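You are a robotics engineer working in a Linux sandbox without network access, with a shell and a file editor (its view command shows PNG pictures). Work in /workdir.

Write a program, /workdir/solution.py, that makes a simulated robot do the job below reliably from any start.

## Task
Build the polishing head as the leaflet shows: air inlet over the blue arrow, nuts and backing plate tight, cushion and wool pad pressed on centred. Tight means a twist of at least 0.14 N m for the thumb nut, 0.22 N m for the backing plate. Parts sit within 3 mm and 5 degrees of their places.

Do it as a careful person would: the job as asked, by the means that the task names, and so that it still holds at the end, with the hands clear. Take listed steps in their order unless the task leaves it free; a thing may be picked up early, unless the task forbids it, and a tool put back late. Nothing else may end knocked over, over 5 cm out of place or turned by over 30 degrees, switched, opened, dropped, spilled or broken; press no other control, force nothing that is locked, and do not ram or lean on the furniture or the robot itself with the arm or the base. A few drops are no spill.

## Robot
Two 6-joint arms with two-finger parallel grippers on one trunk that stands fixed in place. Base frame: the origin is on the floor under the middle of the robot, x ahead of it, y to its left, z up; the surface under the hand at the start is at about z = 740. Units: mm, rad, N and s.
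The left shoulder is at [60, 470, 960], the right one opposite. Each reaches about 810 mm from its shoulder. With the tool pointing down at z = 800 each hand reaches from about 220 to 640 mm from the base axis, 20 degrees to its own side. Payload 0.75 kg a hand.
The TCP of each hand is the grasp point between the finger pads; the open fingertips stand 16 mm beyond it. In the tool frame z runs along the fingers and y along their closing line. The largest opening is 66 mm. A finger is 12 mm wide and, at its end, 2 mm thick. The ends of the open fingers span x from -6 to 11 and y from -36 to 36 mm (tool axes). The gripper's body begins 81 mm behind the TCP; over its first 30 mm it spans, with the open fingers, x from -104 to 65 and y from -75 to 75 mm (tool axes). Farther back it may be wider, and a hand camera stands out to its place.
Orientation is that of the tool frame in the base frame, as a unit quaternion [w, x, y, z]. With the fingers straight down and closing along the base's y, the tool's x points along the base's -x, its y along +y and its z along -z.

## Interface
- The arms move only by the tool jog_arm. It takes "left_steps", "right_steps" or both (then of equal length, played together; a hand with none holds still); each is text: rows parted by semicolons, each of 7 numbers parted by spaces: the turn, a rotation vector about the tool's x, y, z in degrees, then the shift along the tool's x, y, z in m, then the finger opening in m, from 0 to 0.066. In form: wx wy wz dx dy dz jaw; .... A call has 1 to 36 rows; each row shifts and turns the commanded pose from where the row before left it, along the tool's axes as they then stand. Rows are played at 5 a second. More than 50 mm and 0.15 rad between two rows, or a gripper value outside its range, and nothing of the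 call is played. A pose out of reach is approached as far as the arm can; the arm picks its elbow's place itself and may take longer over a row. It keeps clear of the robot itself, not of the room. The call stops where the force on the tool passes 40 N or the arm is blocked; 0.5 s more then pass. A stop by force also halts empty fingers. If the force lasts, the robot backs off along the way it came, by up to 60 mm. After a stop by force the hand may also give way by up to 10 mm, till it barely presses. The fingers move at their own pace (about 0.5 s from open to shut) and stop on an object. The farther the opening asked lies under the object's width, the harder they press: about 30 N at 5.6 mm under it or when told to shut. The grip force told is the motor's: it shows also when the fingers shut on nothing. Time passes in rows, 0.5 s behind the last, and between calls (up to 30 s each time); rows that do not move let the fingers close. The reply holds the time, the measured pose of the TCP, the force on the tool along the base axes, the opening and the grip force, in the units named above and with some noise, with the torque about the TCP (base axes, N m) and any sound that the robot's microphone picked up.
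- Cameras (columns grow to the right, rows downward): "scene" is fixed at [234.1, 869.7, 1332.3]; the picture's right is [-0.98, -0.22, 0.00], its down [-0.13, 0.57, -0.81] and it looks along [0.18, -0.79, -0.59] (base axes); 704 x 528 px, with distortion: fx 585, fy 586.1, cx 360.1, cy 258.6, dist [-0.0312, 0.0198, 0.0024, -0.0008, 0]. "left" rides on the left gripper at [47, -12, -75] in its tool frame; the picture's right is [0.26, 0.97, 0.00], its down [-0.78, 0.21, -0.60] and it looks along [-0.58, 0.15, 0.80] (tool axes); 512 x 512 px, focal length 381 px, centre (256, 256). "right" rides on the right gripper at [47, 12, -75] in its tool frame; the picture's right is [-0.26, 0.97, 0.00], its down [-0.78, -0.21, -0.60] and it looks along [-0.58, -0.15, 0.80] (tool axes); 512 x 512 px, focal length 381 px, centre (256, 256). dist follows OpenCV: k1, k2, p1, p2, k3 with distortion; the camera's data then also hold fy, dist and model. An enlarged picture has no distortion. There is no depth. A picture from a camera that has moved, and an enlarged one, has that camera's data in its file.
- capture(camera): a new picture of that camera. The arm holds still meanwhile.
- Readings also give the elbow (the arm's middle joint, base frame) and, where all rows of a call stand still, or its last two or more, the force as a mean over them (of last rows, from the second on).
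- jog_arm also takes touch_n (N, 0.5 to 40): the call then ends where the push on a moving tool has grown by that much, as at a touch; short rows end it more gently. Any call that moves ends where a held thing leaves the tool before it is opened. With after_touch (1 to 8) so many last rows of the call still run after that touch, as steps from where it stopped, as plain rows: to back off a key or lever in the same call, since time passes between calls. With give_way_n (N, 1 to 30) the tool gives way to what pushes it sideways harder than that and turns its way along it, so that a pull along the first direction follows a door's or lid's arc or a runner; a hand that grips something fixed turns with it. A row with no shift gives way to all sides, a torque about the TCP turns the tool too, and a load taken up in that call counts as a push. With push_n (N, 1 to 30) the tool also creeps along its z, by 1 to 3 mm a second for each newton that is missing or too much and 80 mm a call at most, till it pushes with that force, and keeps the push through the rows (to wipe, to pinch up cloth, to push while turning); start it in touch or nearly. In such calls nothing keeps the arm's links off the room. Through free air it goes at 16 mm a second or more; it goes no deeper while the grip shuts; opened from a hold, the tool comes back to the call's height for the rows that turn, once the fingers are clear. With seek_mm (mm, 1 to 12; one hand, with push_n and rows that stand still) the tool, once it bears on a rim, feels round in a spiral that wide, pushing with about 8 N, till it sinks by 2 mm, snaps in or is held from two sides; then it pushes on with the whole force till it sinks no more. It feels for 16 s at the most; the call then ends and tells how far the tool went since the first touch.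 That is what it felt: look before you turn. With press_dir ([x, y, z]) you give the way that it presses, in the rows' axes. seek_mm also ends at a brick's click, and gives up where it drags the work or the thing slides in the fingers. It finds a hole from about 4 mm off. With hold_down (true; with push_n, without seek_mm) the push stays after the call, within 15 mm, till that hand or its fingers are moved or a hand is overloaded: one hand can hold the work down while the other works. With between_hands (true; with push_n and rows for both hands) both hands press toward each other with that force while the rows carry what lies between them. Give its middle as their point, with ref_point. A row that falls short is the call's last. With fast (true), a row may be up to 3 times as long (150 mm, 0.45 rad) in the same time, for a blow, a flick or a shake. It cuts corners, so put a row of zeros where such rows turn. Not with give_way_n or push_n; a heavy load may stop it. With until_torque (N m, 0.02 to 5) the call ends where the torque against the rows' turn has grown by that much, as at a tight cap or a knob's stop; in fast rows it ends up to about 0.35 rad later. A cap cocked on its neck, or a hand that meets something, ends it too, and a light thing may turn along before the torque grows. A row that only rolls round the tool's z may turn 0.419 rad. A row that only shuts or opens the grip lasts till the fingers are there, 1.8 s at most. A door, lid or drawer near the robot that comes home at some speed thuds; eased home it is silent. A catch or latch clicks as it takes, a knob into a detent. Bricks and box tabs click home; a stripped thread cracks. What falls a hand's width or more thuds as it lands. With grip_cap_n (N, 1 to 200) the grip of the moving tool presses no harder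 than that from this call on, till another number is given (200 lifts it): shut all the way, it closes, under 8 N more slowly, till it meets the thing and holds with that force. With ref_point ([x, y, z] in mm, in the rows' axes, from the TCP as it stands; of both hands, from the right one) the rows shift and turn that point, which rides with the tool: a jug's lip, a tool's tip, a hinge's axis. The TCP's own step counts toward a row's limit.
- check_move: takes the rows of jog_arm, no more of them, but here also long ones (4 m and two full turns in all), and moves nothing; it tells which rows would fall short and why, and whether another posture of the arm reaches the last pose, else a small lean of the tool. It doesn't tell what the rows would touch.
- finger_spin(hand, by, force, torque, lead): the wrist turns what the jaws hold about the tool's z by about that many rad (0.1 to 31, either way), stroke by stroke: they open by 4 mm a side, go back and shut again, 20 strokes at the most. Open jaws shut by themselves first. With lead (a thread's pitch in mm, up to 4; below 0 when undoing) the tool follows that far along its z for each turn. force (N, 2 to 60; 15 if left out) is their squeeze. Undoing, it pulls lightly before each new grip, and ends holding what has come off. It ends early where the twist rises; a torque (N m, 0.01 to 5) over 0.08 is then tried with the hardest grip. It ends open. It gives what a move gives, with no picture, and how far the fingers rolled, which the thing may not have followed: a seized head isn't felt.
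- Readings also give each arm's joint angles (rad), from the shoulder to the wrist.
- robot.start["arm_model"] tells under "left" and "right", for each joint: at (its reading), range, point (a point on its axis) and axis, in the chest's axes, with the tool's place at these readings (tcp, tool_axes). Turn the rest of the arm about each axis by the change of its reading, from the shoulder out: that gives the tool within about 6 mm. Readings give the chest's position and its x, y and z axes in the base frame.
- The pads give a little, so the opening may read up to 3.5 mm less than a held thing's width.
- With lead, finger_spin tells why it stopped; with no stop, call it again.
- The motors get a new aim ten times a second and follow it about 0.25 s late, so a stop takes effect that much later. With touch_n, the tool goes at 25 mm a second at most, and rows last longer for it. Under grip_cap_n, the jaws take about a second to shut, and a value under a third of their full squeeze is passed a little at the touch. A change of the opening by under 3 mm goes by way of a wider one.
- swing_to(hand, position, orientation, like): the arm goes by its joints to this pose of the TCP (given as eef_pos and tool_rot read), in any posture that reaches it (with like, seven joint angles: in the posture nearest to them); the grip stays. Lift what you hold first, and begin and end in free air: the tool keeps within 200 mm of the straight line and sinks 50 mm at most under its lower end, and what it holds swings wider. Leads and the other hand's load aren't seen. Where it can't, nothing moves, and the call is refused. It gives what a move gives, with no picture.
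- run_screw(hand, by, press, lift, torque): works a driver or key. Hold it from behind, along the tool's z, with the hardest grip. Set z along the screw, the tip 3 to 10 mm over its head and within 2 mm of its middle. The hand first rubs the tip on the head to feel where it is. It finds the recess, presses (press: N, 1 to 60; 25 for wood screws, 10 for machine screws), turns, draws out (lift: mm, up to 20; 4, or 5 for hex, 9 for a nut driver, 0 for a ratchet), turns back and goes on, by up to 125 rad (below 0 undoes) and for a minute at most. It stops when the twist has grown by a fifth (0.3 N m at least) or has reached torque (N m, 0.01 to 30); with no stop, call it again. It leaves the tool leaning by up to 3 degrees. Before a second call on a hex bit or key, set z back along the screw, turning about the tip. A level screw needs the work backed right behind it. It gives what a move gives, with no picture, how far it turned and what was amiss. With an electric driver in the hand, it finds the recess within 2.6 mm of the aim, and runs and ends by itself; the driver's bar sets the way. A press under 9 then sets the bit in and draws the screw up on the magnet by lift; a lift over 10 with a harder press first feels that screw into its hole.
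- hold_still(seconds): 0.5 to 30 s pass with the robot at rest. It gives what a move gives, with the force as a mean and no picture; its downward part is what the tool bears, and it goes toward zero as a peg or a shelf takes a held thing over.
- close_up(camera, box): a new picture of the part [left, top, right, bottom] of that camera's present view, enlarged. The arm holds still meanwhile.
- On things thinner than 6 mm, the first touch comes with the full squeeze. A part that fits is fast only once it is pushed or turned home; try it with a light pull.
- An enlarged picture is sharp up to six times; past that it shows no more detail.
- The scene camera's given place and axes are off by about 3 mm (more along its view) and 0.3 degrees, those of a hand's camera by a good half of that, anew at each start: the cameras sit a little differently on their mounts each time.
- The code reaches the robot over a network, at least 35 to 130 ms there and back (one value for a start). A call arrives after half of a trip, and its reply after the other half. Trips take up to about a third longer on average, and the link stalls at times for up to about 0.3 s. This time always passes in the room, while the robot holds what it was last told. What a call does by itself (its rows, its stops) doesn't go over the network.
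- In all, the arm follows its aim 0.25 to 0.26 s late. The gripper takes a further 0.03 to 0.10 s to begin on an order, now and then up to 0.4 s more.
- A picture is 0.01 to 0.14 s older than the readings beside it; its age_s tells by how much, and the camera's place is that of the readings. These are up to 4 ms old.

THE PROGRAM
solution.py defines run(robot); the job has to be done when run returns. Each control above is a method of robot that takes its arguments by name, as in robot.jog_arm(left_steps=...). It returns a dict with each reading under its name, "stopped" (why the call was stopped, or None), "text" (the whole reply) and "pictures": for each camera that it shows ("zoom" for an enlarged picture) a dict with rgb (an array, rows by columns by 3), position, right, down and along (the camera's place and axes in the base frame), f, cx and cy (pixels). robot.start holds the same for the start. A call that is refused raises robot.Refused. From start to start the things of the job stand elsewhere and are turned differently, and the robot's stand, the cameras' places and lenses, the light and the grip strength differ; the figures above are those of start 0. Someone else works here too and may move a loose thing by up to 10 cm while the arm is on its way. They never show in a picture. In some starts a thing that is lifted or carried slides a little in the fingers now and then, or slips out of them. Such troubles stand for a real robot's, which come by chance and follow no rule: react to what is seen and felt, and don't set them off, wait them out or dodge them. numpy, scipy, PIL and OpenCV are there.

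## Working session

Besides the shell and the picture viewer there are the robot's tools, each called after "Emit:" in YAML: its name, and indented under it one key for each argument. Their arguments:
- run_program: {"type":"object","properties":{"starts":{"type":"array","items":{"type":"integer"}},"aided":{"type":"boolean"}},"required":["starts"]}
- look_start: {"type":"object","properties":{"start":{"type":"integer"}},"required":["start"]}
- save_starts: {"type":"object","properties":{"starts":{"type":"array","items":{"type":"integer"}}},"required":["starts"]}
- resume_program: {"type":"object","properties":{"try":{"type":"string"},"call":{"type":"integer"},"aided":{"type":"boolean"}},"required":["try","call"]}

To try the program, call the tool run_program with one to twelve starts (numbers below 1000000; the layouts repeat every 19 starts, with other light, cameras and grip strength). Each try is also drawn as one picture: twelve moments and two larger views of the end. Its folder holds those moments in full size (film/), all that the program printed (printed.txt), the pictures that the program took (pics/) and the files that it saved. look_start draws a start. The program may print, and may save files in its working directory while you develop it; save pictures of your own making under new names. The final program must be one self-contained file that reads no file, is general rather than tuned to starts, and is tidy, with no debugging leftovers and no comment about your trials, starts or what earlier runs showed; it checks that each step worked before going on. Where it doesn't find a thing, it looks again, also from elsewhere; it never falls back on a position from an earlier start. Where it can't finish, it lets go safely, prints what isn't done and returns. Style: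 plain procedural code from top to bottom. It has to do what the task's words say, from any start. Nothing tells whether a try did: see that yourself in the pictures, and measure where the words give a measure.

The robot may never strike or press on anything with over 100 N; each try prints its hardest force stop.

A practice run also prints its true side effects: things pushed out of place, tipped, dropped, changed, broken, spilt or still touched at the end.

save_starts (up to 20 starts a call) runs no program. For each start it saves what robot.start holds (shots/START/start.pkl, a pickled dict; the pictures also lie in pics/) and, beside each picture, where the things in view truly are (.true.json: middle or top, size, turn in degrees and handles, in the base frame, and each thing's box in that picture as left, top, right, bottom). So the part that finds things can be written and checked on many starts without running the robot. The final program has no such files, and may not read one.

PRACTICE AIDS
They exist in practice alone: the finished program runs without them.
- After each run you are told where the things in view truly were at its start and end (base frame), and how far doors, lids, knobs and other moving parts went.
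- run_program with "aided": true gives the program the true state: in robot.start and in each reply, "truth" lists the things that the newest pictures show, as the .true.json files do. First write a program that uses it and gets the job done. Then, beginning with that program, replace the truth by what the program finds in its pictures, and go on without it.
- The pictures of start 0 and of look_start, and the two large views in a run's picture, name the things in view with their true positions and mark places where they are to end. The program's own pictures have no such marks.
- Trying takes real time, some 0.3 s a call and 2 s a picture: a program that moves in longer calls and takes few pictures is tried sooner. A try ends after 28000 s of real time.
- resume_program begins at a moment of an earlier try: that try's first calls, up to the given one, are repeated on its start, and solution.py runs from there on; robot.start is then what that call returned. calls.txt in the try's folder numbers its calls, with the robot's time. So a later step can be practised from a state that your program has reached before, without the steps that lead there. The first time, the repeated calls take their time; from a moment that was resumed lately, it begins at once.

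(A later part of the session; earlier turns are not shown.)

```bash
cd /workdir/dev; cat mk.sh; cat geo.py head0.py shapes.py fit.py models.py
```

```text
#!/bin/bash
# usage: mk.sh ['python line' ...]   (extra lines are appended, e.g. RESUME='...')
cd /workdir/dev; cat geo.py head0.py shapes.py fit.py models.py arm.py plan.py see.py survey.py job.py screw.py main.py dbg.py > ../solution.py
for l in "$@"; do echo "$l" >> ../solution.py; done
python3 -m py_compile ../solution.py
import numpy as np
import cv2
from scipy.spatial.transform import Rotation

UP = np.array([0.0, 0.0, 1.0])
TABLE = 740.0

# ---------------------------------------------------------------- geometry

def pose(R=np.eye(3), p=(0, 0, 0)):
    T = np.eye(4)
    T[:3, :3], T[:3, 3] = R, p
    return T


def rot(v):
    return Rotation.from_rotvec(v).as_matrix()


def rotvec(R):
    return Rotation.from_matrix(R[:3, :3]).as_rotvec()


def rot_z(deg):
    return rot([0, 0, np.radians(deg)])


def shift(x, y, z):
    return pose(p=(x, y, z))


def raised(T, height):
    return shift(0, 0, height) @ T


def inv(T):
    return pose(T[:3, :3].T, -T[:3, :3].T @ T[:3, 3])


def apply(T, P):
    return np.asarray(P, float) @ T[:3, :3].T + T[:3, 3]


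def twist(d):
    """Pose from a shift (mm) and a rotation vector (degrees)."""
    return pose(rot(np.radians(d[3:])), d[:3])


def untwist(T):
    return np.r_[T[:3, 3], np.degrees(rotvec(T))]


def norm(v):
    return float(np.linalg.norm(v))


def unit(v):
    return np.asarray(v, float) / np.linalg.norm(v, axis=-1, keepdims=True)


def wrap(deg, period=360):
    return (deg + period / 2) % period - period / 2


def heading(v):
    return float(np.degrees(np.arctan2(v[1], v[0])))


def upright(T, height):
    """The pose T set level, at this height."""
    return pose(rot_z(heading(T[:3, 0])), [*T[:2, 3], height])


def tilt_of(T):
    return float(np.degrees(np.arccos(min(T[2, 2], 1))))
from scipy.optimize import least_squares
from scipy.spatial import ConvexHull
import pickle
np.set_printoptions(precision=2,suppress=True,linewidth=200)

# ---------------------------------------------------------------- shapes
# A shape holds sample points on its edges, round walls and rolled rims (whose
# outlines depend on the view) and convex solids that hide what lies behind them.

def new_shape():
    return {'points': [], 'tangents': [], 'walls': [], 'rolls': [], 'solids': []}


def add_line(shape, a, b, n):
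    a, b = np.array(a, float), np.array(b, float)
    shape['points'].append(a + np.outer((np.arange(n) + 1.0) / (n + 1), b - a))
    shape['tangents'].append(np.tile(unit(b - a), (n, 1)))


def add_outline(shape, corners, z, n):
    for a, b in zip(corners, np.roll(corners, -1, axis=0)):
        add_line(shape, [*a, z], [*b, z], n)


def add_circle(shape, r, z, n, T=np.eye(4), span=(0, 360)):
    a = np.radians(span[0] + (span[1] - span[0]) * (np.arange(n) + 0.5) / n)
    shape['points'].append(apply(T, np.c_[r * np.cos(a), r * np.sin(a), z + 0 * a]))
    shape['tangents'].append(np.c_[-np.sin(a), np.cos(a), 0 * a] @ T[:3, :3].T)


def add_solid(shape, corners):
    shape['solids'].append(np.unique(ConvexHull(corners).equations.round(6), axis=0))


def add_prism(shape, corners, z0, z1):
    add_solid(shape, [[*c, z] for c in corners for z in (z0, z1)])


def ring(r, n=24):
    a = np.arange(n) * 2 * np.pi / n
    return r * np.c_[np.cos(a), np.sin(a)]


def add_round(shape, r, z0, z1, n, T=np.eye(4)):
    """A cylinder; n points are sampled on each side of its outline."""
    add_solid(shape, apply(T, [[*c, z] for c in ring(r) for z in (z0, z1)]))
    shape['walls'].append((T, r, z0, z1, n))


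def box(x0, x1, y0, y1):
    return np.array([[x0, y0], [x1, y0], [x1, y1], [x0, y1]], float)


def add_square(shape, half, straight, z, n):
    """The straight parts of a square with rounded corners."""
    for k in range(4):
        R = rot_z(90 * k)
        add_line(shape, R @ [half, -straight, z], R @ [half, straight, z], n)


def rounded(corners, r):
    return np.concatenate([c + ring(r, 12) for c in corners])

# ---------------------------------------------------------------- edge fitting
# All poses here are in the camera's frame (x right, y down, z along the view).
# A group is a list of (shape, pose in the group).

def pixels(pic, P):
    z = np.maximum(P[..., 2:], 1.0)
    return P[..., :2] / z * pic['f'] + [pic['cx'] - 0.5, pic['cy'] - 0.5]


def hidden(P, solids, margin):
    """Which of the points P lie behind one of the (shape, pose) pairs."""
    out = np.zeros(len(P), bool)
    for shape, T in solids:
        back = inv(T)
        eye, rays = back[:3, 3], P @ back[:3, :3].T
        for planes in shape['solids']:
            start = planes[:, :3] @ eye + planes[:, 3] - margin
            rate = rays @ planes[:, :3].T
            t = -start / np.where(np.abs(rate) < 1e-9, 1e-9, rate)
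            enter = np.where(rate < 0, t, 0).max(axis=1)
            leave = np.where(rate >= 0, t, 1).min(axis=1)
            out |= np.maximum(enter, 0) < np.minimum(leave, 1)
    return out


def edge_samples(group, T):
    """Points and tangents of all edges and outlines, in the group's frame."""
    points, tangents = [], []
    for shape, A in group:
        for P, D in zip(shape['points'], shape['tangents']):
            points.append(apply(A, P))
            tangents.append(D @ A[:3, :3].T)
        for B, r, z0, z1, n in shape['walls']:
            eye = inv(T @ A @ B)[:3, 3]
            spread = np.arccos(min(r / max(norm(eye[:2]), 1e-6), 1))
            z = z0 + (z1 - z0) * (np.arange(n) + 1.0) / (n + 1)
            for a in np.arctan2(eye[1], eye[0]) + np.array([-spread, spread]):
                points.append(apply(A @ B, np.c_[r * np.cos(a) + 0 * z, r * np.sin(a) + 0 * z, z]))
                tangents.append(np.tile((A @ B)[:3, 2], (n, 1)))
        for r, z, thickness in shape['rolls']:
            out = np.c_[ring(1, 96), np.zeros(96)]
            rays = r * out + z * UP - inv(T @ A)[:3, 3]
            normals = unit((rays * out).sum(axis=1, keepdims=True) * UP - rays[:, 2:] * out)
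            points.append(apply(A, r * out + z * UP + thickness / 2 * normals))
            tangents.append(unit(np.cross(normals, rays)) @ A[:3, :3].T)
    return np.concatenate(points), np.concatenate(tangents)


def in_view(pic, group, T, P, blockers):
    Q = apply(T, P)
    u = pixels(pic, Q)
    h, w = pic['rgb'].shape[:2]
    ok = (Q[:, 2] > 10) & (u > 4).all(axis=1) & (u < [w - 5, h - 5]).all(axis=1)
    ok[ok] = ~hidden(Q[ok], [(s, T @ A) for s, A in group], -0.15)
    ok[ok] = ~hidden(Q[ok], blockers, 0.7)
    return ok


def image_normals(pic, T, P, D):
    u = pixels(pic, apply(T, P))
    t = unit(pixels(pic, apply(T, P + 0.1 * D)) - u + 1e-9)
    return u, np.c_[-t[:, 1], t[:, 0]]


def features(pic):
    """Brightness and two colour channels, scaled so that dark edges count too."""
    if 'features' not in pic:
        rgb = cv2.GaussianBlur(pic['rgb'].astype(np.float32), (0, 0), 0.7)
        r, g, b = cv2.split(np.sqrt(rgb + 6))
        pic['features'] = cv2.merge([(r + g + b) / 3, 1.2 * (r - g), 1.2 * (g - b)])
    return pic['features']


def is_wool(group):
    return bool(group[0][0]['rolls'])


def smooth_wool(pic, T):
    """Make the picture's features show only the outline of the wool that is expected at T."""
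    rgb = cv2.GaussianBlur(pic['rgb'].astype(np.float32), (0, 0), 1.5) + 3
    tint = np.log(rgb[..., [0, 2]] / rgb[..., 1:2])
    u = pixels(pic, apply(T, [[*c, 16] for r in (4, 8, 12, 16) for c in ring(r)]))
    own = np.median(cv2.remap(tint, u[None].astype(np.float32), None, cv2.INTER_NEAREST,
                              borderMode=cv2.BORDER_REPLICATE)[0], axis=0)
    wool = (np.linalg.norm((tint - own) / [0.075, 0.11], axis=2) < 1).astype(np.float32)
    blur = max(1.0, 0.9 * pic['f'] / T[2, 3])
    wool = (cv2.GaussianBlur(wool, (0, 0), blur) > 0.5).astype(np.float32)
    pic['features'] = cv2.merge([6 * cv2.GaussianBlur(wool, (0, 0), 2)] * 3)


def edge_response(pic, u, n, reach):
    """Edge strength along each normal, in steps of half a pixel."""
    s = np.arange(-2 * reach - 2, 2 * reach + 3) * 0.5
    strip = 0
    for side in (-1.5, 0, 1.5):
        at = (u + side * np.c_[n[:, 1], -n[:, 0]])[:, None] + s[None, :, None] * n[:, None]
        strip = strip + cv2.remap(features(pic), at.astype(np.float32), None, cv2.INTER_LINEAR,
                                  borderMode=cv2.BORDER_REPLICATE) / 3
    return s[1:-1], np.linalg.norm(strip[:, 2:] - strip[:, :-2], axis=2)


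def match_edges(pic, u, n, reach):
    """Offset to the likeliest edge along each normal, and a weight from 0 to 1."""
    s, g = edge_response(pic, u, n, int(np.ceil(reach)))
    mid = g[:, 1:-1]
    peak = (mid >= g[:, :-2]) & (mid > g[:, 2:])
    worth = peak * mid / (mid + 0.5) * np.exp(-(s[1:-1] / reach) ** 2 * 1.5)
    k, i = worth.argmax(axis=1), np.arange(len(u))
    a, b, c = g[i, k], g[i, k + 1], g[i, k + 2]
    offset = s[k + 1] + 0.25 * np.clip((a - c) / np.minimum(a - 2 * b + c, -1e-6), -1, 1)
    return offset, peak[i, k] * np.clip((b - 0.07) / 0.25, 0, 1)


def search_shift(pic, u, n, reach):
    """The shift of all samples in the picture that meets the most edges."""
    cell = max(1.0, reach / 18)
    if pic.get('cell') != cell:
        soft = cv2.GaussianBlur(features(pic), (0, 0), 0.7 * cell)
        gx, gy = cv2.Sobel(soft, -1, 1, 0) / 8 * cell, cv2.Sobel(soft, -1, 0, 1) / 8 * cell
        along = np.array([np.linalg.norm(gx * np.cos(a) + gy * np.sin(a), axis=2)
                          for a in np.arange(12, dtype=np.float32) * np.float32(np.pi / 12)])
        along = np.maximum(along - 0.7 * np.roll(along, 6, axis=0), 0)
        pic['cell'], pic['oriented'] = cell, along / (along + 0.3)
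    steps = np.arange(-reach, reach + 0.01, cell)
    shifts = np.stack(np.meshgrid(steps, steps), -1).reshape(-1, 2)
    h, w = pic['rgb'].shape[:2]
    at = np.rint(u[None] + shifts[:, None]).astype(int)
    bins = np.rint(np.arctan2(n[:, 1], n[:, 0]) / (np.pi / 12)).astype(int) % 12
    score = pic['oriented'][bins, at[..., 1].clip(0, h - 1), at[..., 0].clip(0, w - 1)].mean(axis=1)
    score *= 1 - 0.08 * (shifts ** 2).sum(axis=1) / reach ** 2
    return shifts[score.argmax()], score.max()


def coarse_pose(pic, group, T, blockers, reach, trials):
    """Best of the trial twists of T, each slid across the view by up to reach mm."""
    found = []
    for d in trials:
        A = T @ twist(np.array(d, float))
        P, D = edge_samples(group, A)
        ok = np.flatnonzero(in_view(pic, group, A, P, blockers))
        if len(ok) >= 12:
            ok = ok[::len(ok) // 300 + 1]
            scale = apply(A, P[ok])[:, 2].mean() / pic['f']
            reach_px = max(3, int(reach * pic['f'] / max(norm(T[:3, 3]), 60)))
            move, score = search_shift(pic, *image_normals(pic, A, P[ok], D[ok]), reach_px)
            found.append((score, shift(*(move * scale), 0) @ A))
    return [A for _, A in sorted(found, key=lambda f: -f[0])]


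def refine_pose(pic, group, T, prior, sigma, blockers):
    """Pull the group's edges onto those in the picture, held back by the prior."""
    zoom = max(1.0, pic['f'] / max(norm(T[:3, 3]), 60) / (1.5 if is_wool(group) else 4))
    result = {'pose': T, 'score': 0.0, 'count': 0, 'info': np.diag(1 / sigma ** 2)}
    for reach in np.array([6, 6, 4, 4, 3, 3, 2, 2, 2]) * zoom:
        P, D = edge_samples(group, T)
        ok = in_view(pic, group, T, P, blockers)
        if ok.sum() < 12:
            break
        P, D = P[ok], D[ok]
        u, n = image_normals(pic, T, P, D)
        offset, weight = match_edges(pic, u, n, reach)
        J = np.stack([((pixels(pic, apply(T @ twist(d), P)) - u) * n).sum(axis=1) / 0.01
                      for d in np.eye(6) * 0.01], axis=1)
        away, step = untwist(inv(prior) @ T), np.zeros(6)
        for _ in range(4):
            w = weight / (1 + ((offset - J @ step) / (reach / 4)) ** 2) / (reach * 0.7) ** 2
            info = J.T @ (w[:, None] * J) + np.diag(1 / sigma ** 2)
            step = np.linalg.solve(info, J.T @ (w * offset) - away / sigma ** 2)
        T = T @ twist(step)
        close = np.exp(-((offset - J @ step) / zoom) ** 2)
        result = {'pose': T, 'score': float((weight * close).mean()), 'count': len(P), 'info': info}
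    return result


def fit_pose(pic, group, prior, sigma, blockers=(), reach=6, trials=((0,) * 6,), keep=2):
    """Pose of the group in the picture, with the share of its edges that were met."""
    sigma = np.array(sigma, float)
    if is_wool(group):
        smooth_wool(pic, prior @ group[0][1])
    starts = coarse_pose(pic, group, prior, blockers, reach, trials)[:keep] if reach else []
    fits = [refine_pose(pic, group, T, prior, sigma, blockers) for T in starts + [prior]]
    return max(fits, key=lambda f: f['score'] * min(1, f['count'] / 40))

# ---------------------------------------------------------------- the things
# Each has its origin under its axis, with z up. The flange's x points away from
# the arrow, the motor's along the inlet and the clamp's to a hole.

STUDS = ring(40, 3)
FLANGE_TOP, STUD_TOP = 17.3, 87.0


def flange_shape():
    s = new_shape()
    add_prism(s, rounded(box(-47, 47, -47, 47), 5), 4, 16.7)
    add_square(s, 51.5, 46, FLANGE_TOP, 16)
    add_square(s, 52.1, 46, 16.7, 16)
    add_square(s, 20.6, 17, FLANGE_TOP, 8)
    add_outline(s, [[-48.6, 0], [-33.1, -7.8], [-33.1, 7.8]], FLANGE_TOP, 8)
    add_prism(s, box(-64.6, 64.6, -64.6, 64.6), 0, 4)
    add_square(s, 64.6, 64.6, 4, 14)
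    add_square(s, 64.6, 64.6, 0, 14)
    for k in range(4):
        R = rot_z(90 * k)
        for y0, y1 in ((19, 44.1), (-44.1, -19)):
            block = box(53.2, 64, y0, y1) @ R[:2, :2].T
            add_prism(s, block, 4, 13.4)
            add_outline(s, block, 13.4, 4)
            add_outline(s, block, 4, 3)
            add_circle(s, 2.9, 13.5, 8, pose(p=R @ [58.3, (y0 + y1) / 2, 0]))
    for stud in STUDS:
        add_round(s, 2.9, FLANGE_TOP, STUD_TOP - 1, 12, shift(*stud, 0))
        add_circle(s, 2.9, STUD_TOP - 1, 8, shift(*stud, 0))
    return s


def motor_shape():
    s = new_shape()
    add_prism(s, rounded(box(-15.9, 15.9, -15.9, 15.9), 3), 0, 6.1)
    add_square(s, 18.9, 15, 0.3, 8)
    add_square(s, 18.6, 15, 6.1, 12)
    add_round(s, 22.45, 6.1, 57.7, 20)
    add_circle(s, 22.45, 57.7, 48)
    add_round(s, 11.5, 57.7, 76.5, 8)
    add_circle(s, 11.5, 57.7, 24)
    add_circle(s, 11.5, 76.5, 32)
    add_round(s, 3.95, 77.5, 96.2, 8)
    add_circle(s, 3, 97, 12)
    inlet = pose(rot([0, np.pi / 2, 0]), [0, 0, 29.9])
    add_round(s, 7.1, 21, 28, 3, inlet)
    add_circle(s, 7.1, 28, 16, inlet)
    add_round(s, 5.95, 28, 39.85, 8, inlet)
    add_circle(s, 5.95, 39.85, 20, inlet)
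    return s


def clamp_shape():
    s = new_shape()
    add_prism(s, rounded(STUDS, 10.15), 0, 6)
    for k in range(3):
        R = rot_z(120 * k)
        corner = pose(R) @ shift(40, 0, 0)
        for z, r in ((0, 10.55), (6, 9.95)):
            add_line(s, R @ [-20 - r, -34.6, z], R @ [-20 - r, 34.6, z], 22)
            add_circle(s, r - 0.15, z, 8, corner, (-60, 60))
        add_circle(s, 3.65, 6, 12, corner)
    add_round(s, 16.75, 6, 18.9, 4)
    add_circle(s, 16.75, 6, 32)
    add_circle(s, 16.45, 18.9, 40)
    add_circle(s, 11.85, 18.9, 32)
    return s


def turned_shape(walls, circles):
    """A round thing, from walls (r, from z, to z, samples) and circles (r, z, samples)."""
    s = new_shape()
    for wall in walls:
        add_round(s, *wall)
    for circle in circles:
        add_circle(s, *circle)
    return s


def pad_shape():
    s = new_shape()
    s['rolls'].append((21.1, 9, 15))
    add_solid(s, [[*c, z] for r, z in ((22, 2), (26.5, 4.5), (26.5, 13.5), (22, 16)) for c in ring(r)])
    return s


def finger_edges(jaw):
    """The edges of the fingers that the hand's camera sees well."""
    s = new_shape()
    for side in (1, -1):
        y = jaw / 2 - 0.15
        far, near = [-1.45, side * y, 16], [8.9, side * y, 16]
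        far_root, near_root = [-18.35, side * (y + 4.56), -32], [22.35, side * (y + 4.56), -32]
        add_line(s, far, near, 12)
        add_line(s, far, far_root, 24)
        add_line(s, near, near_root, 24)
        add_line(s, near, [8.9, side * (y + 1.5), 16], 4)
        add_solid(s, [[x, y + side * out, z] for out, corners in ((0, (far, near, far_root, near_root)),
                      (1.5, (far, near)), (23, (far_root, near_root))) for x, y, z in corners])
    return s


def hand_corners(jaw):
    """The corners of the convex pieces of a hand: two fingers, rail, two cameras and wrist."""
    sections = ((16, -1.5, 9, -0.2, 1.5), (-34, -20, 26.5, 4.3, 24.5), (-52, -28, 32, 6, 28), (-72, -22, 22, 6, 28))
    fingers = [[[x, side * (jaw / 2 + y), z] for z, *sides in sections for x, y in box(*sides)] for side in (1, -1)]
    blocks = ((-97, -72, -30, 18, -77, 77), (-96, -70, 20, 68, -25, 25),
              (-148, -100, -106, -38, -45, 45), (-235, -97, -40, 35, -35, 35))
    return fingers + [[[x, y, z] for z in (z0, z1) for x, y in box(*sides)] for z0, z1, *sides in blocks]


def bulk(pieces):
    s = new_shape()
    for corners in pieces:
        add_solid(s, corners)
    return s


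SHAPES = {
    'flange': flange_shape(),
    'motor': motor_shape(),
    'clamp': clamp_shape(),
    'nut': turned_shape([(9.9, 4, 13.3, 10)], [(9.2, 14, 40), (9.9, 4, 40), (3.3, 14, 20)]),
    'guard': turned_shape([(29, 5, 17, 5)], [(29, 17, 64), (26.4, 17, 64), (29, 5, 64)]),
    'plate': turned_shape([(25.7, 18.8, 29.3, 6), (10.5, 0, 18.8, 6)], [(24.6, 30, 72), (25.7, 18.8, 72), (10.5, 0, 24)]),
    'cushion': turned_shape([(26, 1.1, 11.45, 6)], [(25.45, 12, 72), (26, 1.1, 72)]),
    'pad': pad_shape(),
}
```

```bash
cd /workdir/dev; cat arm.py plan.py
```

```text
# ---------------------------------------------------------------- arm model
# Poses are true ones in the base frame unless they are called "read".
# The error terms are: 6 joint offsets (degrees), a twist of the tool,
# 3 sags under the arm's weight, and a shift of the shoulder.

ERROR_MEAN = np.r_[np.zeros(12), 0.7, 0.55, 0.15, np.zeros(3)]
ERROR_SIGMA = np.r_[[2.5] * 6, [1.0] * 3, [0.3] * 3, 0.3, 0.3, 0.1, 1.5, 1.5, 1.5]
JOINTS = [0, 1, 3, 4, 5, 6]
HANDS = ('left', 'right')
TIP = np.array([3.7, 0, 16])  # between the ends of the fingers, in the tool frame
WRIST = np.array([0, 0, -200])
world = {}
arms = {}


def forward(hand, q):
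    """Tool pose by the arm model, with each joint's point and axis."""
    arm, T, joints = arms[hand], shift(*world['chest']), []
    for point, axis, angle in zip(arm['points'], arm['axes'], q - arm['at']):
        joints.append((apply(T, point), T[:3, :3] @ axis))
        R = cv2.Rodrigues(axis * angle)[0]
        T = T @ pose(R, point - R @ point)
    return T @ arm['tool'], np.array(joints)


def jacobian(T, joints):
    return np.c_[np.cross(joints[:, 1], T[:3, 3] - joints[:, 0]), joints[:, 1]].T


def inverse(hand, goal, q):
    for _ in range(30):
        T, joints = forward(hand, q)
        miss = np.r_[goal[:3, 3] - T[:3, 3], 200 * rotvec(goal[:3, :3] @ T[:3, :3].T)]
        if norm(miss) < 0.01:
            break
        J = jacobian(T, joints) * np.c_[[1, 1, 1, 200, 200, 200]]
        step = np.linalg.solve(J.T @ J + 4 * np.eye(6), J.T @ miss)
        q = q + step * min(1, 0.3 / np.abs(step).max())
        q[2] = max(q[2], arms[hand]['straight'] + 0.05)
    return q


def joint_errors(T, joints, error):
    levers = (np.cross(apply(T, [-12, 0, -110]) - joints[:, 0], -UP) * joints[:, 1]).sum(axis=1)
    return np.radians(error[:6] + np.r_[0, error[12:15] / [500, 300, 30], 0, 0] * levers)


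def true_from_read(hand, read, q, error):
    T, joints = forward(hand, q)
    bent = forward(hand, q + joint_errors(T, joints, error))[0]
    return shift(*error[15:]) @ bent @ inv(T) @ read @ twist(error[6:12])


def joints_for(hand, goal, q):
    """The joint readings at which the tool truly is at goal."""
    error = arms[hand]['error']
    q = inverse(hand, shift(*-error[15:]) @ goal @ inv(twist(error[6:12])), q)
    return q - joint_errors(*forward(hand, q), error)


def reading(name, hand):
    return world['reply'][hand + '_' + name]


def read_pose(hand):
    w, x, y, z = reading('tool_rot', hand)
    return pose(Rotation.from_quat([x, y, z, w]).as_matrix(), reading('eef_pos', hand))


def read_joints(hand):
    return inverse(hand, read_pose(hand), np.array(reading('joint angles', hand))[JOINTS])


def tool_pose(hand):
    return true_from_read(hand, read_pose(hand), read_joints(hand), arms[hand]['error'])


def camera_pose(hand):
    return tool_pose(hand) @ arms[hand]['eye']


def picture_pose(pic):
    U, _, V = np.linalg.svd(np.c_[pic['right'], pic['down'], pic['along']])
    return pose(U @ V, pic['position'])


def set_up(robot):
    world.update(robot=robot, reply=robot.start, lenses=robot.start['pictures'], heard='',
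                 chest=np.array(robot.start['chest position']))
    for hand, side in zip(HANDS, (1, -1)):
        model = robot.start['arm_model'][hand]
        points, at = np.array(model['point'])[JOINTS], np.array(model['at'])[JOINTS]
        U, _, V = np.linalg.svd(np.array(model['tool_axes']).T)
        bend = np.arccos(unit(points[2] - points[1]) @ unit(points[4] - points[2]))
        arm = arms[hand] = {
            'points': points, 'axes': unit(np.array(model['axis'])[JOINTS]), 'at': at,
            'tool': pose(U @ V, model['tcp']), 'straight': at[2] - bend, 'side': side,
            'shoulder': points[1] + world['chest'], 'error': ERROR_MEAN.copy(), 'views': [],
            'jaw': 66.0, 'friction': np.zeros(6), 'bias': np.zeros(6)}
        arm['eye'] = inv(read_pose(hand)) @ picture_pose(robot.start['pictures'][hand])
        start_afresh(hand)


def start_afresh(hand):
    """Take the arm's present pose as its aim."""
    q = read_joints(hand)
    arms[hand].update(aim=q, want=q, commanded=forward(hand, q)[0], goal=tool_pose(hand),
                      trim=np.zeros(6), way=np.zeros(6), drag=np.zeros(6))


def tool_at(p, azimuth, tilt):
    """Tool pose with its tip at p and level fingers that lean by tilt towards the azimuth."""
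    return pose(rot_z(azimuth) @ rot([0, np.pi - np.radians(tilt), 0]), p) @ shift(*-TIP)


def outward(hand, p):
    return heading(np.asarray(p)[:2] - arms[hand]['shoulder'][:2])


def stretch(hand, T):
    return norm(apply(T, WRIST) - arms[hand]['shoulder'])


def within_reach(hand, T, most=590):
    """The pose T, drawn in towards the shoulder if the arm would be too straight."""
    out = apply(T, WRIST) - arms[hand]['shoulder']
    excess = norm(out[:2]) - np.sqrt(most ** 2 - out[2] ** 2)
    return shift(*-max(excess, 0) * unit(out[:2]), 0) @ T


# ---------------------------------------------------------------- moving
# The joints trail their aim by their friction, so the aim leads the wanted angle
# by that much; what error is left is trimmed out from the readings.

class Trouble(Exception):
    """A step did not work."""


def call(name, **arguments):
    try:
        reply = getattr(world['robot'], name)(**arguments)
    except world['robot'].Refused as refusal:
        for hand in HANDS:
            start_afresh(hand)
        raise Trouble('%s was refused: %s' % (name, refusal))
    if 'left_eef_pos' in reply:
        world['reply'] = reply
    world['heard'] += ''.join(line for line in reply['text'].split('\n') if 'heard' in line)
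    return reply


def send(hand, aims, jaw=None, **options):
    """Send the motors' aim through these joint angles; a new opening of the fingers comes first."""
    arm, rows = arms[hand], []
    if jaw is not None and jaw != arm['jaw']:
        arm['jaw'], aims = jaw, [arm['aim']] + aims
    for q in aims:
        whole = untwist(inv(forward(hand, arm['aim'])[0]) @ forward(hand, q)[0])
        parts = int(max(norm(whole[:3]) / 42, norm(whole[3:]) / 7.5)) + 1
        for q in np.linspace(arm['aim'], q, parts + 1)[1:]:
            step = inv(arm['commanded']) @ forward(hand, q)[0]
            turn, stride = rotvec(step).round(4), step[:3, 3].round(1)  # rows are played to this fineness
            rows.append(' '.join('%.6f' % v for v in (*np.degrees(turn), *stride / 1000, arm['jaw'] / 1000)))
            arm.update(aim=q, commanded=arm['commanded'] @ pose(rot(turn), stride))
    for first in range(0, len(rows), 36):
        stopped = call('jog_arm', **{hand + '_steps': ';'.join(rows[first:first + 36])}, **options)['stopped']
        if stopped:
            start_afresh(hand)
            raise Trouble('the %s arm was stopped: %s' % (hand, stopped))


def shoulder_load(hand, q):
    """How the shoulder's friction and its sag grow as the arm reaches out."""
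    lever = norm(forward(hand, q)[0][:2, 3] - arms[hand]['shoulder'][:2]) / 550
    return np.array([1, min(1.15, 0.25 + 0.8 * lever), 1, 1, 1, 1]), np.array([0, -0.018 * lever, 0, 0, 0, 0])


def aim_for(hand, q):
    arm = arms[hand]
    scale, sag = shoulder_load(hand, q)
    return q + sag + arm['bias'] + arm['trim'] + (0.72 * arm['way'] + 0.28 * arm['drag']) * arm['friction'] * scale


def note_turning(arm, dq):
    """Most of a joint's friction changes sides at once, the rest as it goes on."""
    arm['way'] = np.where(np.abs(dq) > 0.0006, np.sign(dq), arm['way'])
    arm['drag'] = np.sign(dq) + (arm['drag'] - np.sign(dq)) * np.exp(-np.abs(dq) / 0.01)


def follow(hand, poses, jaw=None, **options):
    arm, aims = arms[hand], []
    for T in poses:
        q = joints_for(hand, within_reach(hand, T, 597), arm['want'])
        note_turning(arm, q - arm['want'])
        arm.update(want=q, goal=T)
        aims.append(aim_for(hand, q))
    send(hand, aims, jaw, **options)


def between(A, B, step):
    turn = rotvec(B[:3, :3] @ A[:3, :3].T)
    n = int(max(norm(B[:3, 3] - A[:3, 3]) / step, norm(turn) / min(0.11, step / 150))) + 1
    return [pose(rot(turn * k / n) @ A[:3, :3], A[:3, 3] + (B[:3, 3] - A[:3, 3]) * k / n)
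            for k in range(1, n + 1)]


def move(hand, goal, jaw=None, step=20, **options):
    """A straight move that slows down at its end."""
    poses = [arms[hand]['goal']] + between(arms[hand]['goal'], goal, step)
    return follow(hand, poses[1:-1] + between(poses[-2], goal, step / 3), jaw, **options)


def lean_of(hand, T):
    """The tip's place, the tool's azimuth from the outward direction, and its lean."""
    tip, azimuth = apply(T, TIP), heading(T[:3, 1]) - 90
    return tip, wrap(azimuth - outward(hand, tip)), np.degrees(np.arctan2(-T[2, 0], -T[2, 2]))


def travel(hand, goal, height, jaw=None, pace=1.0):
    """Go up, across with the tip at least this high, and down to the goal."""
    start = arms[hand]['goal']
    (a, turn_a, tilt_a), (b, turn_b, tilt_b) = lean_of(hand, start), lean_of(hand, goal)
    a[2], b[2] = max(a[2], height), max(b[2], height)
    n = int(max(norm(b - a) / 35, abs(turn_b - turn_a) / 6, abs(tilt_b - tilt_a) / 4) / pace) + 2
    across = []
    for k in np.linspace(0, 1, n):
        tip = a + k * (b - a)
        T = tool_at(tip, outward(hand, tip) + turn_a + k * (turn_b - turn_a), tilt_a + k * (tilt_b - tilt_a))
        across.append(within_reach(hand, T))
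    down = [across[-1]] + between(across[-1], goal, 18 * pace)
    arms[hand]['trim'] = np.zeros(6)
    return follow(hand, between(start, across[0], 22 * pace) + across[1:] + down[1:-1] + between(down[-2], goal, 6), jaw)


def miss(hand, point=TIP):
    """Shift of a point of the tool (mm) and turn (degrees) still wanted, in base axes."""
    T, goal = tool_pose(hand), arms[hand]['goal']
    return np.r_[apply(goal, point) - apply(T, point), np.degrees(rotvec(goal[:3, :3] @ T[:3, :3].T))]


def trim(hand, point, error):
    """Change the aim to take out this error, sparing the joints that stick most."""
    arm = arms[hand]
    T, joints = forward(hand, read_joints(hand))
    scale = np.array([0.15, 0.15, 0.7, 0.35, 0.35, 0.35])
    J = jacobian(T @ shift(*point), joints) * np.c_[[1, 1, 1, 57.3, 57.3, 57.3]] / scale[:, None]
    freedom = np.array([4, 5, 8, 10, 10, 20]) * 1e-3
    for _ in range(2):
        dq = np.linalg.solve(J.T @ J + np.diag(freedom ** -2.0), J.T @ (error / scale))
        stuck = (dq * arm['way'] < 0) & (np.abs(dq) < 0.3 * arm['friction'])
        freedom[stuck] = 1e-6
    note_turning(arm, dq)
    arm['trim'] = np.clip(arm['trim'] + 0.8 * dq, -0.06, 0.06)


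def settle(hand, point=TIP, side=0.4, height=1.0, turn=0.8, tries=8):
    """Work the tool onto its goal in free air."""
    for _ in range(tries):
        error = miss(hand, point)
        if norm(error[:2]) < side and abs(error[2]) < height and norm(error[3:]) < turn:
            return True
        trim(hand, point, error)
        send(hand, [aim_for(hand, arms[hand]['want'])] * 2)
    return False


def measure_friction(hand):
    """Swing each joint to and fro a little and see how far it trails."""
    arm, lags = arms[hand], []
    for way in (-1, 1, -1, 1, -1):
        send(hand, [arm['want'] + way * 0.05 * k for k in (-0.4, 0.1, 0.5, 0.75, 0.9, 1)])
        lags.append(arm['aim'] - read_joints(hand))
    ahead, back = np.mean(lags[1::2], axis=0), np.mean(lags[2::2], axis=0)
    scale, sag = shoulder_load(hand, arm['want'])
    friction = np.maximum(ahead - back, 0) / 2 / scale
    arm.update(friction=np.minimum(friction, [0.006, 0.03, 0.015, 0.003, 0.003, 0.004]),
               bias=(ahead + back) / 2 - sag, trim=np.zeros(6), way=np.ones(6), drag=np.ones(6))
    log('friction', 1000 * friction, 1000 * arm['bias'])
    follow(hand, [arm['goal']] * 2)


def set_jaw(hand, jaw, **options):
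    send(hand, [arms[hand]['aim']], jaw, **options)
    return reading('grip_width', hand)

# ---------------------------------------------------------------- planning the grasps
# width: across the grip; wall: the heights between which the fingers can hold it;
# turn: the period of its symmetry; entry: how far over its seat it meets the work;
# solids: upright cylinders (x, y, r, top) that bound it.

KINDS = {
    'motor': dict(width=23.0, wall=(57.7, 76), height=97, turn=360, entry=8,
                  solids=[(0, 0, 23, 58), (0, 0, 12, 78), (0, 0, 4, 96.5), (32, 0, 9, 37)]),
    'clamp': dict(width=33.5, wall=(6, 19), height=19, turn=120, entry=20,
                  solids=[(0, 0, 31, 6), (0, 0, 17, 19)] + [(*hole * 0.8, 19, 6) for hole in STUDS]),
    'nut': dict(width=19.8, wall=(0, 13), height=14, turn=0, entry=6.3, solids=[(0, 0, 10, 14)]),
    'guard': dict(width=58.0, wall=(0, 17), height=17, turn=0, entry=19.5, solids=[(0, 0, 29, 17)]),
    'plate': dict(width=51.4, wall=(13, 29), height=30, turn=0, entry=11, solids=[(0, 0, 26, 30)]),
    'cushion': dict(width=52.0, wall=(0, 11), height=12, turn=0, entry=2, solids=[(0, 0, 26, 12)]),
    'pad': dict(width=57.5, wall=(0, 13), height=18, turn=0, entry=2, solids=[(0, 0, 29, 18)]),
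}
# The parts in the leaflet's order, with where each is set down in the mounting flange's frame.
SEATS = ([('motor', pose(rot_z(180), [0, 0, 11])), ('clamp', shift(0, 0, 68.7))]
         + [('nut', shift(*stud, 80.7)) for stud in STUDS]
         + [('guard', shift(0, 0, 88.7)), ('plate', shift(0, 0, 96.6)),
            ('cushion', shift(0, 0, 121.7)), ('pad', shift(0, 0, 133.7))])
FLANGE_SOLIDS = ([(0, 0, 65, 18)] + [(x, y, 26, 18) for x, y in box(-47, 47, -47, 47)]
                 + [(x, y, 3, STUD_TOP) for x, y in STUDS])
TILTS = np.array([0, 4, 8, 12, 16, 20, 24, 28, 32, 36, 39, 42, 45, 48, 52, 55])
AZIMUTHS = np.arange(0, 360, 10)


def opening(kind):
    return min(66, KINDS[kind]['width'] + 16)


def grasp_pose(kind, p, azimuth, tilt, gap=2.2):
    """Tool pose that grips a thing standing at p deeply, with this gap under the fingertips."""
    low, high = KINDS[kind]['wall']
    height = low + gap + 5.2 * np.sin(np.radians(tilt))
    past = 0.6 * (high - height) * np.tan(np.radians(tilt))
    return tool_at(p + rot_z(azimuth) @ [past, 0, height], azimuth, tilt)


def over_tips(kind):
    """How far a gripped thing stands up between the fingers."""
    return KINDS[kind]['height'] - KINDS[kind]['wall'][0] - 2


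def cylinders(things):
    """Upright cylinders (x, y, r, top) round these (pose, solids) pairs."""
    return np.array([[*apply(T, [x, y, 0])[:2], r, T[2, 3] + top] for T, solids in things for x, y, r, top in solids])


def obstacles(without=None):
    others = [part for part in world['parts'] if part is not without and part['pose'] is not None]
    return cylinders([(world['flange'], FLANGE_SOLIDS)] + [(part['pose'], KINDS[part['kind']]['solids']) for part in others])


def in_the_way(part):
    return np.r_[obstacles(part), world['furniture']]


def distance_to(points, solids):
    """Least distance of each set of points from the cylinders."""
    aside = np.hypot(points[..., :1] - solids[:, 0], points[..., 1:2] - solids[:, 1]) - solids[:, 2]
    return np.maximum(aside, points[..., 2:] - solids[:, 3]).min(axis=(-1, -2), initial=99)


def clearance(poses, jaw, solids):
    """How far the hand stays from the cylinders at each of these tool poses."""
    pieces = hand_corners(jaw)
    R, p = poses[..., :3, :3], poses[..., None, :3, 3]
    points = [np.linspace(*np.reshape(corners, (-1, 4, 3))[:2], 5).reshape(-1, 3) for corners in pieces[:2]]
    points += [np.linspace(c[4:], np.roll(c[4:], 1, axis=0), 2, endpoint=False).reshape(-1, 3) for c in pieces]
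    room = distance_to(np.concatenate(points) @ R.swapaxes(-1, -2) + p, solids)
    rims = [[x + dx, y + dy, top] for x, y, r, top in solids if r < 24 and top > p[..., 2].min() - 15
            for dx, dy in ring(r, 6 if r < 5 else 14)]
    if rims:
        rims = (np.array(rims) - p) @ R
        for planes in bulk(pieces)['solids']:
            room = np.minimum(room, (rims @ planes[:, :3].T + planes[:, 3]).max(axis=-1).min(axis=-1))
    return room


def posture_costs(hand, poses, care):
    """What speaks against these tool poses: an arm too straight or too low, or a wrist too straight."""
    out = (poses @ np.r_[WRIST, 1])[..., :3] - arms[hand]['shoulder']
    reach = np.linalg.norm(out, axis=-1)
    slope, fold = np.arcsin(out[..., 2] / reach), np.arccos(np.minimum(reach / 606, 1))
    ahead = (unit(out[..., :2]) * poses[..., :2, 2]).sum(axis=-1)
    bend = ahead * np.sin(slope - fold) - poses[..., 2, 2] * np.cos(slope - fold)
    upper_arm = slope + fold + np.radians(arms[hand]['error'][1])
    return (care * (np.maximum(reach - 555, 0) / 15) ** 2 + (np.maximum(0.55 - bend, 0) / 0.12) ** 2
            + (np.maximum(0.23 - upper_arm, 0) / 0.03) ** 2
            + 500.0 * ((reach > 593) | (reach < 200) | (upper_arm < 0.15) | (bend < 0.3)))


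def grasp_costs(kind, p, solids, jaw, care, margin, gap=2.2, azimuths=AZIMUTHS):
    """What speaks against each grasp (hand, tilt, azimuth) of a thing standing at p."""
    poses = np.array([[grasp_pose(kind, np.zeros(3), 0, tilt, gap)] for tilt in TILTS])
    poses = shift(*p) @ np.array([pose(rot_z(azimuth)) for azimuth in azimuths]) @ poses
    room = clearance(poses, jaw, solids[np.linalg.norm(solids[:, :2] - p[:2], axis=1) - solids[:, 2] < 220])
    cost = 3 * np.maximum(1 - room / margin, 0) ** 2 + 10 * np.clip(1.5 - room, 0, 9)
    cost = cost + care * (TILTS[:, None] / 24) ** 2
    turns = [np.abs(wrap(azimuths - outward(hand, p))) for hand in HANDS]
    return np.array([cost + posture_costs(hand, poses, care) + (turn / 110) ** 2 + 500.0 * (turn > 150)
                     for hand, turn in zip(HANDS, turns)])


def plan_strokes(part):
    """Hand, tilt and the two azimuths between which the fingers can swing round a screwed part."""
    kind, azimuths = part['kind'], np.arange(0, 360, 4)
    costs = grasp_costs(kind, part['pose'][:3, 3], in_the_way(part), KINDS[kind]['width'] + 7, 0.6, 4, 4.5, azimuths)
    worst = np.maximum.accumulate([np.roll(costs, -k, axis=-1) for k in range(51)])[3:]
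    total = worst + 400 / azimuths[3:51, None, None, None]
    total[:, HANDS.index(world['working'])] -= 1
    span, hand, tilt, first = np.unravel_index(total.argmin(), total.shape)
    return HANDS[hand], TILTS[tilt], azimuths[first], azimuths[first] + azimuths[3 + span]


def free_spots(part, solids):
    """Places on the table, in front of the robot, where the part may be set down."""
    spots = [np.array([x, y, world['flange'][2, 3]]) for x in (320, 380, 440) for y in range(-240, 241, 60)]
    radius = max(norm(solid[:2]) + solid[2] for solid in KINDS[part['kind']]['solids'])
    return [spot for spot in spots if distance_to(spot[None], solids * [1, 1, 1, 9]) > radius + 20]


def gets_shut_in(part, earlier):
    """Whether the earlier parts, once they are mounted, will make this one hard to pick up."""
    kind, solids = part['kind'], in_the_way(part)
    head = cylinders([(world['flange'] @ other['seat'], KINDS[other['kind']]['solids']) for other in earlier])
    now, later = [grasp_costs(kind, part['pose'][:3, 3], around, opening(kind), 0.3, 10).min()
                  for around in (solids, np.r_[solids, head])]
    log('shut in?', kind, now, later)
    return later > now + 2.5


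def plan_leg(part, aside=False):
    """The next carry: hand, tilt, azimuth at the pick, turn on the way, and spot (None for the seat)."""
    kind, solids, seat = part['kind'], in_the_way(part), world['flange'] @ part['seat']
    places = [part['pose'][:3, 3]] + free_spots(part, solids)
    costs = np.array([grasp_costs(kind, p, solids, opening(kind), 0.3, 10) for p in places]
                     + [grasp_costs(kind, seat[:3, 3], solids, KINDS[kind]['width'] + 7, 1.0, 6)])
    n = len(AZIMUTHS)
    legs = np.array([(costs[:-1, None] + np.roll(costs, -turn, axis=-1)).min(axis=(2, 3, 4))
                     for turn in range(n)]).transpose(1, 2, 0) + 3
    legs[:, 0] = np.inf
    if aside:
        legs[0, -1] = np.inf
    wanted = heading(seat[:3, 0]) - heading(part['pose'][:3, 0])
    left = np.full((len(costs), n), np.inf)  # cost still to come, by place and turn made so far
    left[-1] = np.where(np.abs(wrap(AZIMUTHS - wanted, KINDS[kind]['turn'] or 10)) <= 5, 0, np.inf)
    for _ in range(2):
        left[:-1] = np.array([(legs + np.roll(left, -made, axis=1)).min(axis=(1, 2)) for made in range(n)]).T
    to, turn = np.unravel_index((legs[0] + left).argmin(), left.shape)
    both = costs[0] + np.roll(costs[to], -turn, axis=-1)
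    hand, tilt, azimuth = np.unravel_index(both.argmin(), both.shape)
    return dict(hand=HANDS[hand], tilt=TILTS[tilt], azimuth=AZIMUTHS[azimuth], turn=AZIMUTHS[turn],
                spot=places[to] if to < len(places) else None, cost=(legs[0] + left).min())
```

```bash
cd /workdir/dev; cat see.py survey.py
```

```text
# ---------------------------------------------------------------- looking with a hand

def picture(camera):
    call('hold_still', seconds=0.5)
    return call('capture', camera=camera)['pictures'][camera]


def enlarged(camera, P):
    """A close-up round the points P, which are given in the camera's frame."""
    lens = world['lenses'][camera]
    u = pixels(lens, P)
    full = np.array(lens['rgb'].shape[1::-1])
    low, high = np.clip(u.min(axis=0), 0, full), np.clip(u.max(axis=0), 0, full)
    size = np.clip(((high - low) / full).max(), 0.17, 1) * full
    corner = np.clip((low + high - size) / 2, 0, full - size)
    return call('close_up', camera=camera, box=[int(v) for v in (*corner, *(corner + size))])['pictures']['zoom']


def alone(kind):
    return [(SHAPES[kind], np.eye(4))]


def shapes_of(parts, frame):
    return [(SHAPES[part['kind']], inv(frame) @ part['pose']) for part in parts]


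def look(hand, group, T, sigma, reach, others=(), trials=((0,) * 6,)):
    """Fit a group that is expected at T in a close-up; others are things that may hide it."""
    call('hold_still', seconds=0.5)
    camera = camera_pose(hand)
    prior = inv(camera) @ T
    P = edge_samples(group, prior)[0]
    P = apply(prior, P[::5])
    pic = enlarged(hand, np.concatenate([P + [dx, dy, 0] for dx, dy in ring(reach + 3, 4)]))
    blockers = [(bulk(hand_corners(reading('grip_width', hand))[:2]), inv(arms[hand]['eye']))]
    blockers += [(shape, inv(camera) @ A) for shape, A in others]
    fit = fit_pose(pic, group, prior, sigma, blockers, reach, trials)
    note_fit(pic, group, fit, prior, blockers)
    return {'pose': camera @ fit['pose'], 'score': fit['score'] * min(1, fit['count'] / 40),
            'pic': pic, 'camera': camera}


def view_pose(hand, p, azimuth, tilt, distance):
    """Tool pose from which the hand's camera sees p a little above the fingertips."""
    T = tool_at(np.zeros(3), azimuth, tilt)
    camera = T @ arms[hand]['eye']
    return shift(*(p - apply(camera, unit([0, -0.15, 1]) * distance))) @ T


# ---------------------------------------------------------------- calibration

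def find_eye(hand):
    """Where the hand's camera truly sits, from the open fingers in its picture."""
    arm = arms[hand]
    fit = fit_pose(picture(hand), [(finger_edges(reading('grip_width', hand)), np.eye(4))],
                   inv(arm['eye']), [3, 3, 3, 0.2, 0.2, 0.2], trials=[(0, 0, z, 0, 0, 0) for z in range(-10, 11, 2)], keep=4)
    log('eye', fit['score'], inv(fit['pose'])[:3, 3] - arm['eye'][:3, 3])
    if fit['score'] > 0.58:
        arm['eye'] = inv(fit['pose'])
    return fit['score'] > 0.58


def fit_errors():
    """Fit the arms' error terms and the mounting flange's place to all views of it."""
    def misses(x):
        W, out = pose(rot_z(x[3]), x[:3]), [[(x[2] - TABLE) / 3]]
        for hand, error in zip(HANDS, x[4:].reshape(2, -1)):
            out.append((error - ERROR_MEAN) / ERROR_SIGMA)
            for read, q, seen in arms[hand]['views']:
                out.append(untwist(inv(true_from_read(hand, read, q, error)) @ W @ seen) / ([0.7] * 3 + [0.15] * 3))
        return np.concatenate(out)

    W = world['flange']
    x = np.r_[W[:3, 3], heading(W[:3, 0]), arms['left']['error'], arms['right']['error']]
    x = least_squares(misses, x, x_scale='jac', max_nfev=6).x
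    log('calib', x[:4], np.sqrt(np.mean(misses(x) ** 2)))
    world['flange'] = pose(rot_z(x[3]), x[:3])
    for hand, error in zip(HANDS, x[4:].reshape(2, -1)):
        arms[hand]['error'] = error
        arms[hand]['goal'] = tool_pose(hand)


def wake(hand):
    """Learn the arm's friction and its camera's place, high over the table."""
    use(hand)
    p = [430, arms[hand]['side'] * 180, TABLE + 250]
    travel(hand, tool_at(p, outward(hand, p), 0), p[2], 66)
    measure_friction(hand)
    for turn in (0, 40, -40):
        travel(hand, tool_at(p, outward(hand, p) + turn, 0), p[2])
        if find_eye(hand):
            return
    raise Trouble('the %s camera does not show its fingers' % hand)


def calibrate(hand):
    """Look at the mounting flange from several sides to learn how the readings are off."""
    arm, group = arms[hand], alone('flange')
    use(hand)
    for turn, tilt, distance in ((0, 10, 330), (-50, 0, 300), (-60, 25, 260), (0, 25, 260),
                                 (60, 25, 260), (50, 0, 300), (0, -10, 250), (0, 0, 230)):
        W = world['flange']
        T = view_pose(hand, apply(W, [0, 0, 30]), outward(hand, W[:3, 3]) + turn, tilt, distance)
        travel(hand, within_reach(hand, raised(T, max(0, TABLE + 160 - T[2, 3])), 580), TABLE + 140)
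        reach, trials = 15, [(0,) * 6]
        if not arm['views']:
            reach, trials = 70, [(0, 0, z, 0, 0, yaw) for yaw in (-9, -6, -3, 0, 3, 6, 9) for z in (-10, 10)]
        seen = look(hand, group, W, [50, 50, 50, 8, 8, 8], reach, trials=trials)
        if seen['score'] < 0.55 or reach > 15:
            seen = look(hand, group, seen['pose'], [50, 50, 50, 8, 8, 8], 5)
        if seen['score'] > 0.5:
            arm['views'].append((read_pose(hand), read_joints(hand), inv(seen['pose']) @ tool_pose(hand)))
            fit_errors()
    if len(arm['views']) < 4:
        raise Trouble('the %s hand could not see the mounting flange well' % hand)

# ---------------------------------------------------------------- finding things

# Kind: colour, least and most area seen (mm2), height of its middle, yaw after which it looks much the same.
LOOKS = {
    'flange': ('grey', 5000, 18000, 17, 90), 'motor': ('olive', 600, 5000, 35, 0),
    'clamp': ('blue', 2000, 8000, 7, 120), 'nut': ('yellow', 110, 900, 9, 0),
    'guard': ('yellow', 1400, 5500, 9, 0), 'plate': ('black', 1100, 5000, 24, 0),
    'cushion': ('red', 1100, 4500, 8, 0), 'pad': ('cream', 1200, 5500, 11, 0)}
BLUE_MARKS = {'flange': (FLANGE_TOP, 28, 52), 'motor': (31, 22, 48)}  # height, least and most radius
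VIEWS = ((500, 70, -12), (330, 30, -12), (420, 430, -12), (660, 330, -5))  # x, y to the hand's side, tilt
CELLS = np.stack(np.meshgrid(np.arange(600, 900, 10.0), np.arange(-700, 700, 10.0)), axis=-1)


def colour_masks(pic):
    """Sort the pixels by their colour against that of the table."""
    r, g, b = cv2.split(np.log(cv2.GaussianBlur(pic['rgb'].astype(np.float32), (0, 0), 1.0) + 3))
    brown = (np.abs(r - g - 0.21) < 0.1) & (np.abs(b - g + 0.22) < 0.13)
    red, blue, light = [c - np.median(c[brown]) if brown.any() else c for c in (r - g, b - g, g)]
    pale = (red < -0.075) & (red > -0.35) & (blue > -0.2)
    return {'table': (np.abs(red) < 0.075) & (np.abs(blue) < 0.14), 'yellow': blue < -0.35,
            'red': red > 0.3, 'blue': (red < -0.5) & (blue > 0.4),
            'cream': pale & (blue < 0.125) & (light > 0.2), 'olive': pale & (blue < 0.125) & (light < 0.2),
            'grey': pale & (blue > 0.125) & (light > 0.1), 'black': pale & (blue > 0.125) & (light < 0.1)}


def patches(pic, masks, camera, kind):
    """Places of the patches on the table that have this kind's colour and size."""
    colour, least, most, height, _ = LOOKS[kind]
    mask = cv2.morphologyEx(masks[colour].astype(np.uint8), cv2.MORPH_OPEN, np.ones((2, 2)))
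    mask = cv2.morphologyEx(mask, cv2.MORPH_CLOSE, np.ones((5, 5)))
    count, labels, stats, middles = cv2.connectedComponentsWithStats(mask)
    places = []
    for k in range(1, count):
        ray = camera[:3, :3] @ np.r_[(middles[k] + 0.5 - [pic['cx'], pic['cy']]) / pic['f'], 1]
        depth = (world['flange'][2, 3] + height - camera[2, 3]) / min(ray[2], -0.01)
        area = stats[k, cv2.CC_STAT_AREA] * (depth / pic['f']) ** 2 / max(-ray[2], 0.01)
        if least < area < most and unit(ray)[2] < -0.55:
            distance = cv2.distanceTransform((labels != k).astype(np.uint8), cv2.DIST_L2, 3) * depth / pic['f']
            if masks['table'][(distance > 15) & (distance < 45)].mean() > 0.25:
                places.append(camera[:3, 3] + depth * ray - height * UP)
    return places


def blue_heading(seen, kind):
    """The heading, from the thing's axis, of the blue arrow or inlet in the picture; None if it doesn't show."""
    pic, camera, (height, near, far) = seen['pic'], seen['camera'], BLUE_MARKS[kind]
    rgb = pic['rgb'].astype(float)
    rows, columns = np.nonzero(rgb[..., 2] > 1.6 * rgb[..., 0] + 10)
    rays = np.c_[columns + 0.5 - pic['cx'], rows + 0.5 - pic['cy'], np.full(len(rows), pic['f'])] @ camera[:3, :3].T
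    scale = (seen['pose'][2, 3] + height - camera[2, 3]) / np.minimum(rays[:, 2], -1)
    out = (camera[:3, 3] + scale[:, None] * rays - seen['pose'][:3, 3])[:, :2]
    on = np.abs(np.linalg.norm(out, axis=1) - (near + far) / 2) < (far - near) / 2
    if (scale[on] ** 2).sum() < 45 or norm(unit(out[on]).mean(axis=0)) < 0.95:
        return None
    return heading(out[on].mean(axis=0))


def identify(hand, kind, place):
    """The pose of a thing of this kind near the place, or None if a close-up doesn't show one."""
    period = LOOKS[kind][4]
    sigma = [50, 50, 50, 8, 8, 360] if kind == 'flange' else [15, 15, 2, 0.5, 0.5, 360]
    seen = look(hand, alone(kind), shift(*place), sigma, 25 if kind in BLUE_MARKS else 10,
                trials=[(0, 0, 0, 0, 0, yaw) for yaw in range(0, max(period, 1), 5)])
    if kind in BLUE_MARKS and seen['score'] > 0.3:
        mark = blue_heading(seen, kind)
        log('mark', mark)
        if mark is None:
            return None
        T = seen['pose'] @ pose(rot_z(mark + 180 * (kind == 'flange') - heading(seen['pose'][:3, 0])))
        seen = look(hand, alone(kind), T, sigma, 5, trials=[(0, 0, 0, 0, 0, yaw) for yaw in range(-9, 10, 3)])
    log('identify', kind, place, seen['score'], heading(seen['pose'][:3, 0]))
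    return upright(seen['pose'], place[2]) if seen['score'] > 0.5 else None


def views(rounds):
    """Take the hands to one view of the table after another; later rounds look from other sides."""
    for turn in (0, 50, -50)[:rounds]:
        for hand in sorted(HANDS, key=lambda hand: hand != world['working']):
            for x, y, tilt in VIEWS:
                use(hand)
                p = np.array([x, arms[hand]['side'] * y, TABLE])
                T = view_pose(hand, p, outward(hand, p) + turn, tilt, 420)
                travel(hand, within_reach(hand, T, 575), TABLE + 280, 66)
                pic = picture(hand)
                yield hand, pic, colour_masks(pic)


def find_flange():
    for hand, pic, masks in views(3):
        for place in patches(pic, masks, camera_pose(hand), 'flange'):
            T = identify(hand, 'flange', place)
            if T is not None:
                world['flange'] = T
                return
    raise Trouble('the mounting flange was not found')


def note_bare_table(hand, pic, masks):
    """Remember where the table is seen; what covers it widely counts as rising towards the back."""
    P = apply(inv(camera_pose(hand)), np.dstack([CELLS, np.full(CELLS.shape[:2], world['flange'][2, 3])]))
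    world['bare'] |= cv2.remap(masks['table'].astype(np.uint8), pixels(pic, P).astype(np.float32), None,
                               cv2.INTER_NEAREST) > 0
    covered = 1 - cv2.morphologyEx(world['bare'].astype(np.uint8), cv2.MORPH_OPEN, np.ones((4, 4)))
    covered = cv2.morphologyEx(covered, cv2.MORPH_OPEN, np.ones((13, 13)), borderValue=0)
    solids = np.dstack([CELLS, 24 * covered, TABLE + 10 + 14 * covered.cumsum(axis=1).clip(0, 20)])[::3, ::3]
    world['furniture'] = solids[solids[..., 2] > 0]


def find_parts(least_views=1):
    """Find all loose parts anew."""
    loose = [part for part in world['parts'] if not part['seated']]
    for part in loose:
        part['pose'] = None
    for count, (hand, pic, masks) in enumerate(views(3), 1):
        note_bare_table(hand, pic, masks)
        for kind in dict.fromkeys(part['kind'] for part in loose):
            for place in patches(pic, masks, camera_pose(hand), kind):
                missing = [part for part in loose if part['kind'] == kind and part['pose'] is None]
                known = [part['pose'][:2, 3] for part in world['parts']
                         if part['kind'] == kind and part['pose'] is not None]
                if missing and all(norm(p - place[:2]) > 16 for p in known):
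                    missing[0]['pose'] = identify(hand, kind, place)
        if count >= least_views and all(part['pose'] is not None for part in loose):
            return
```

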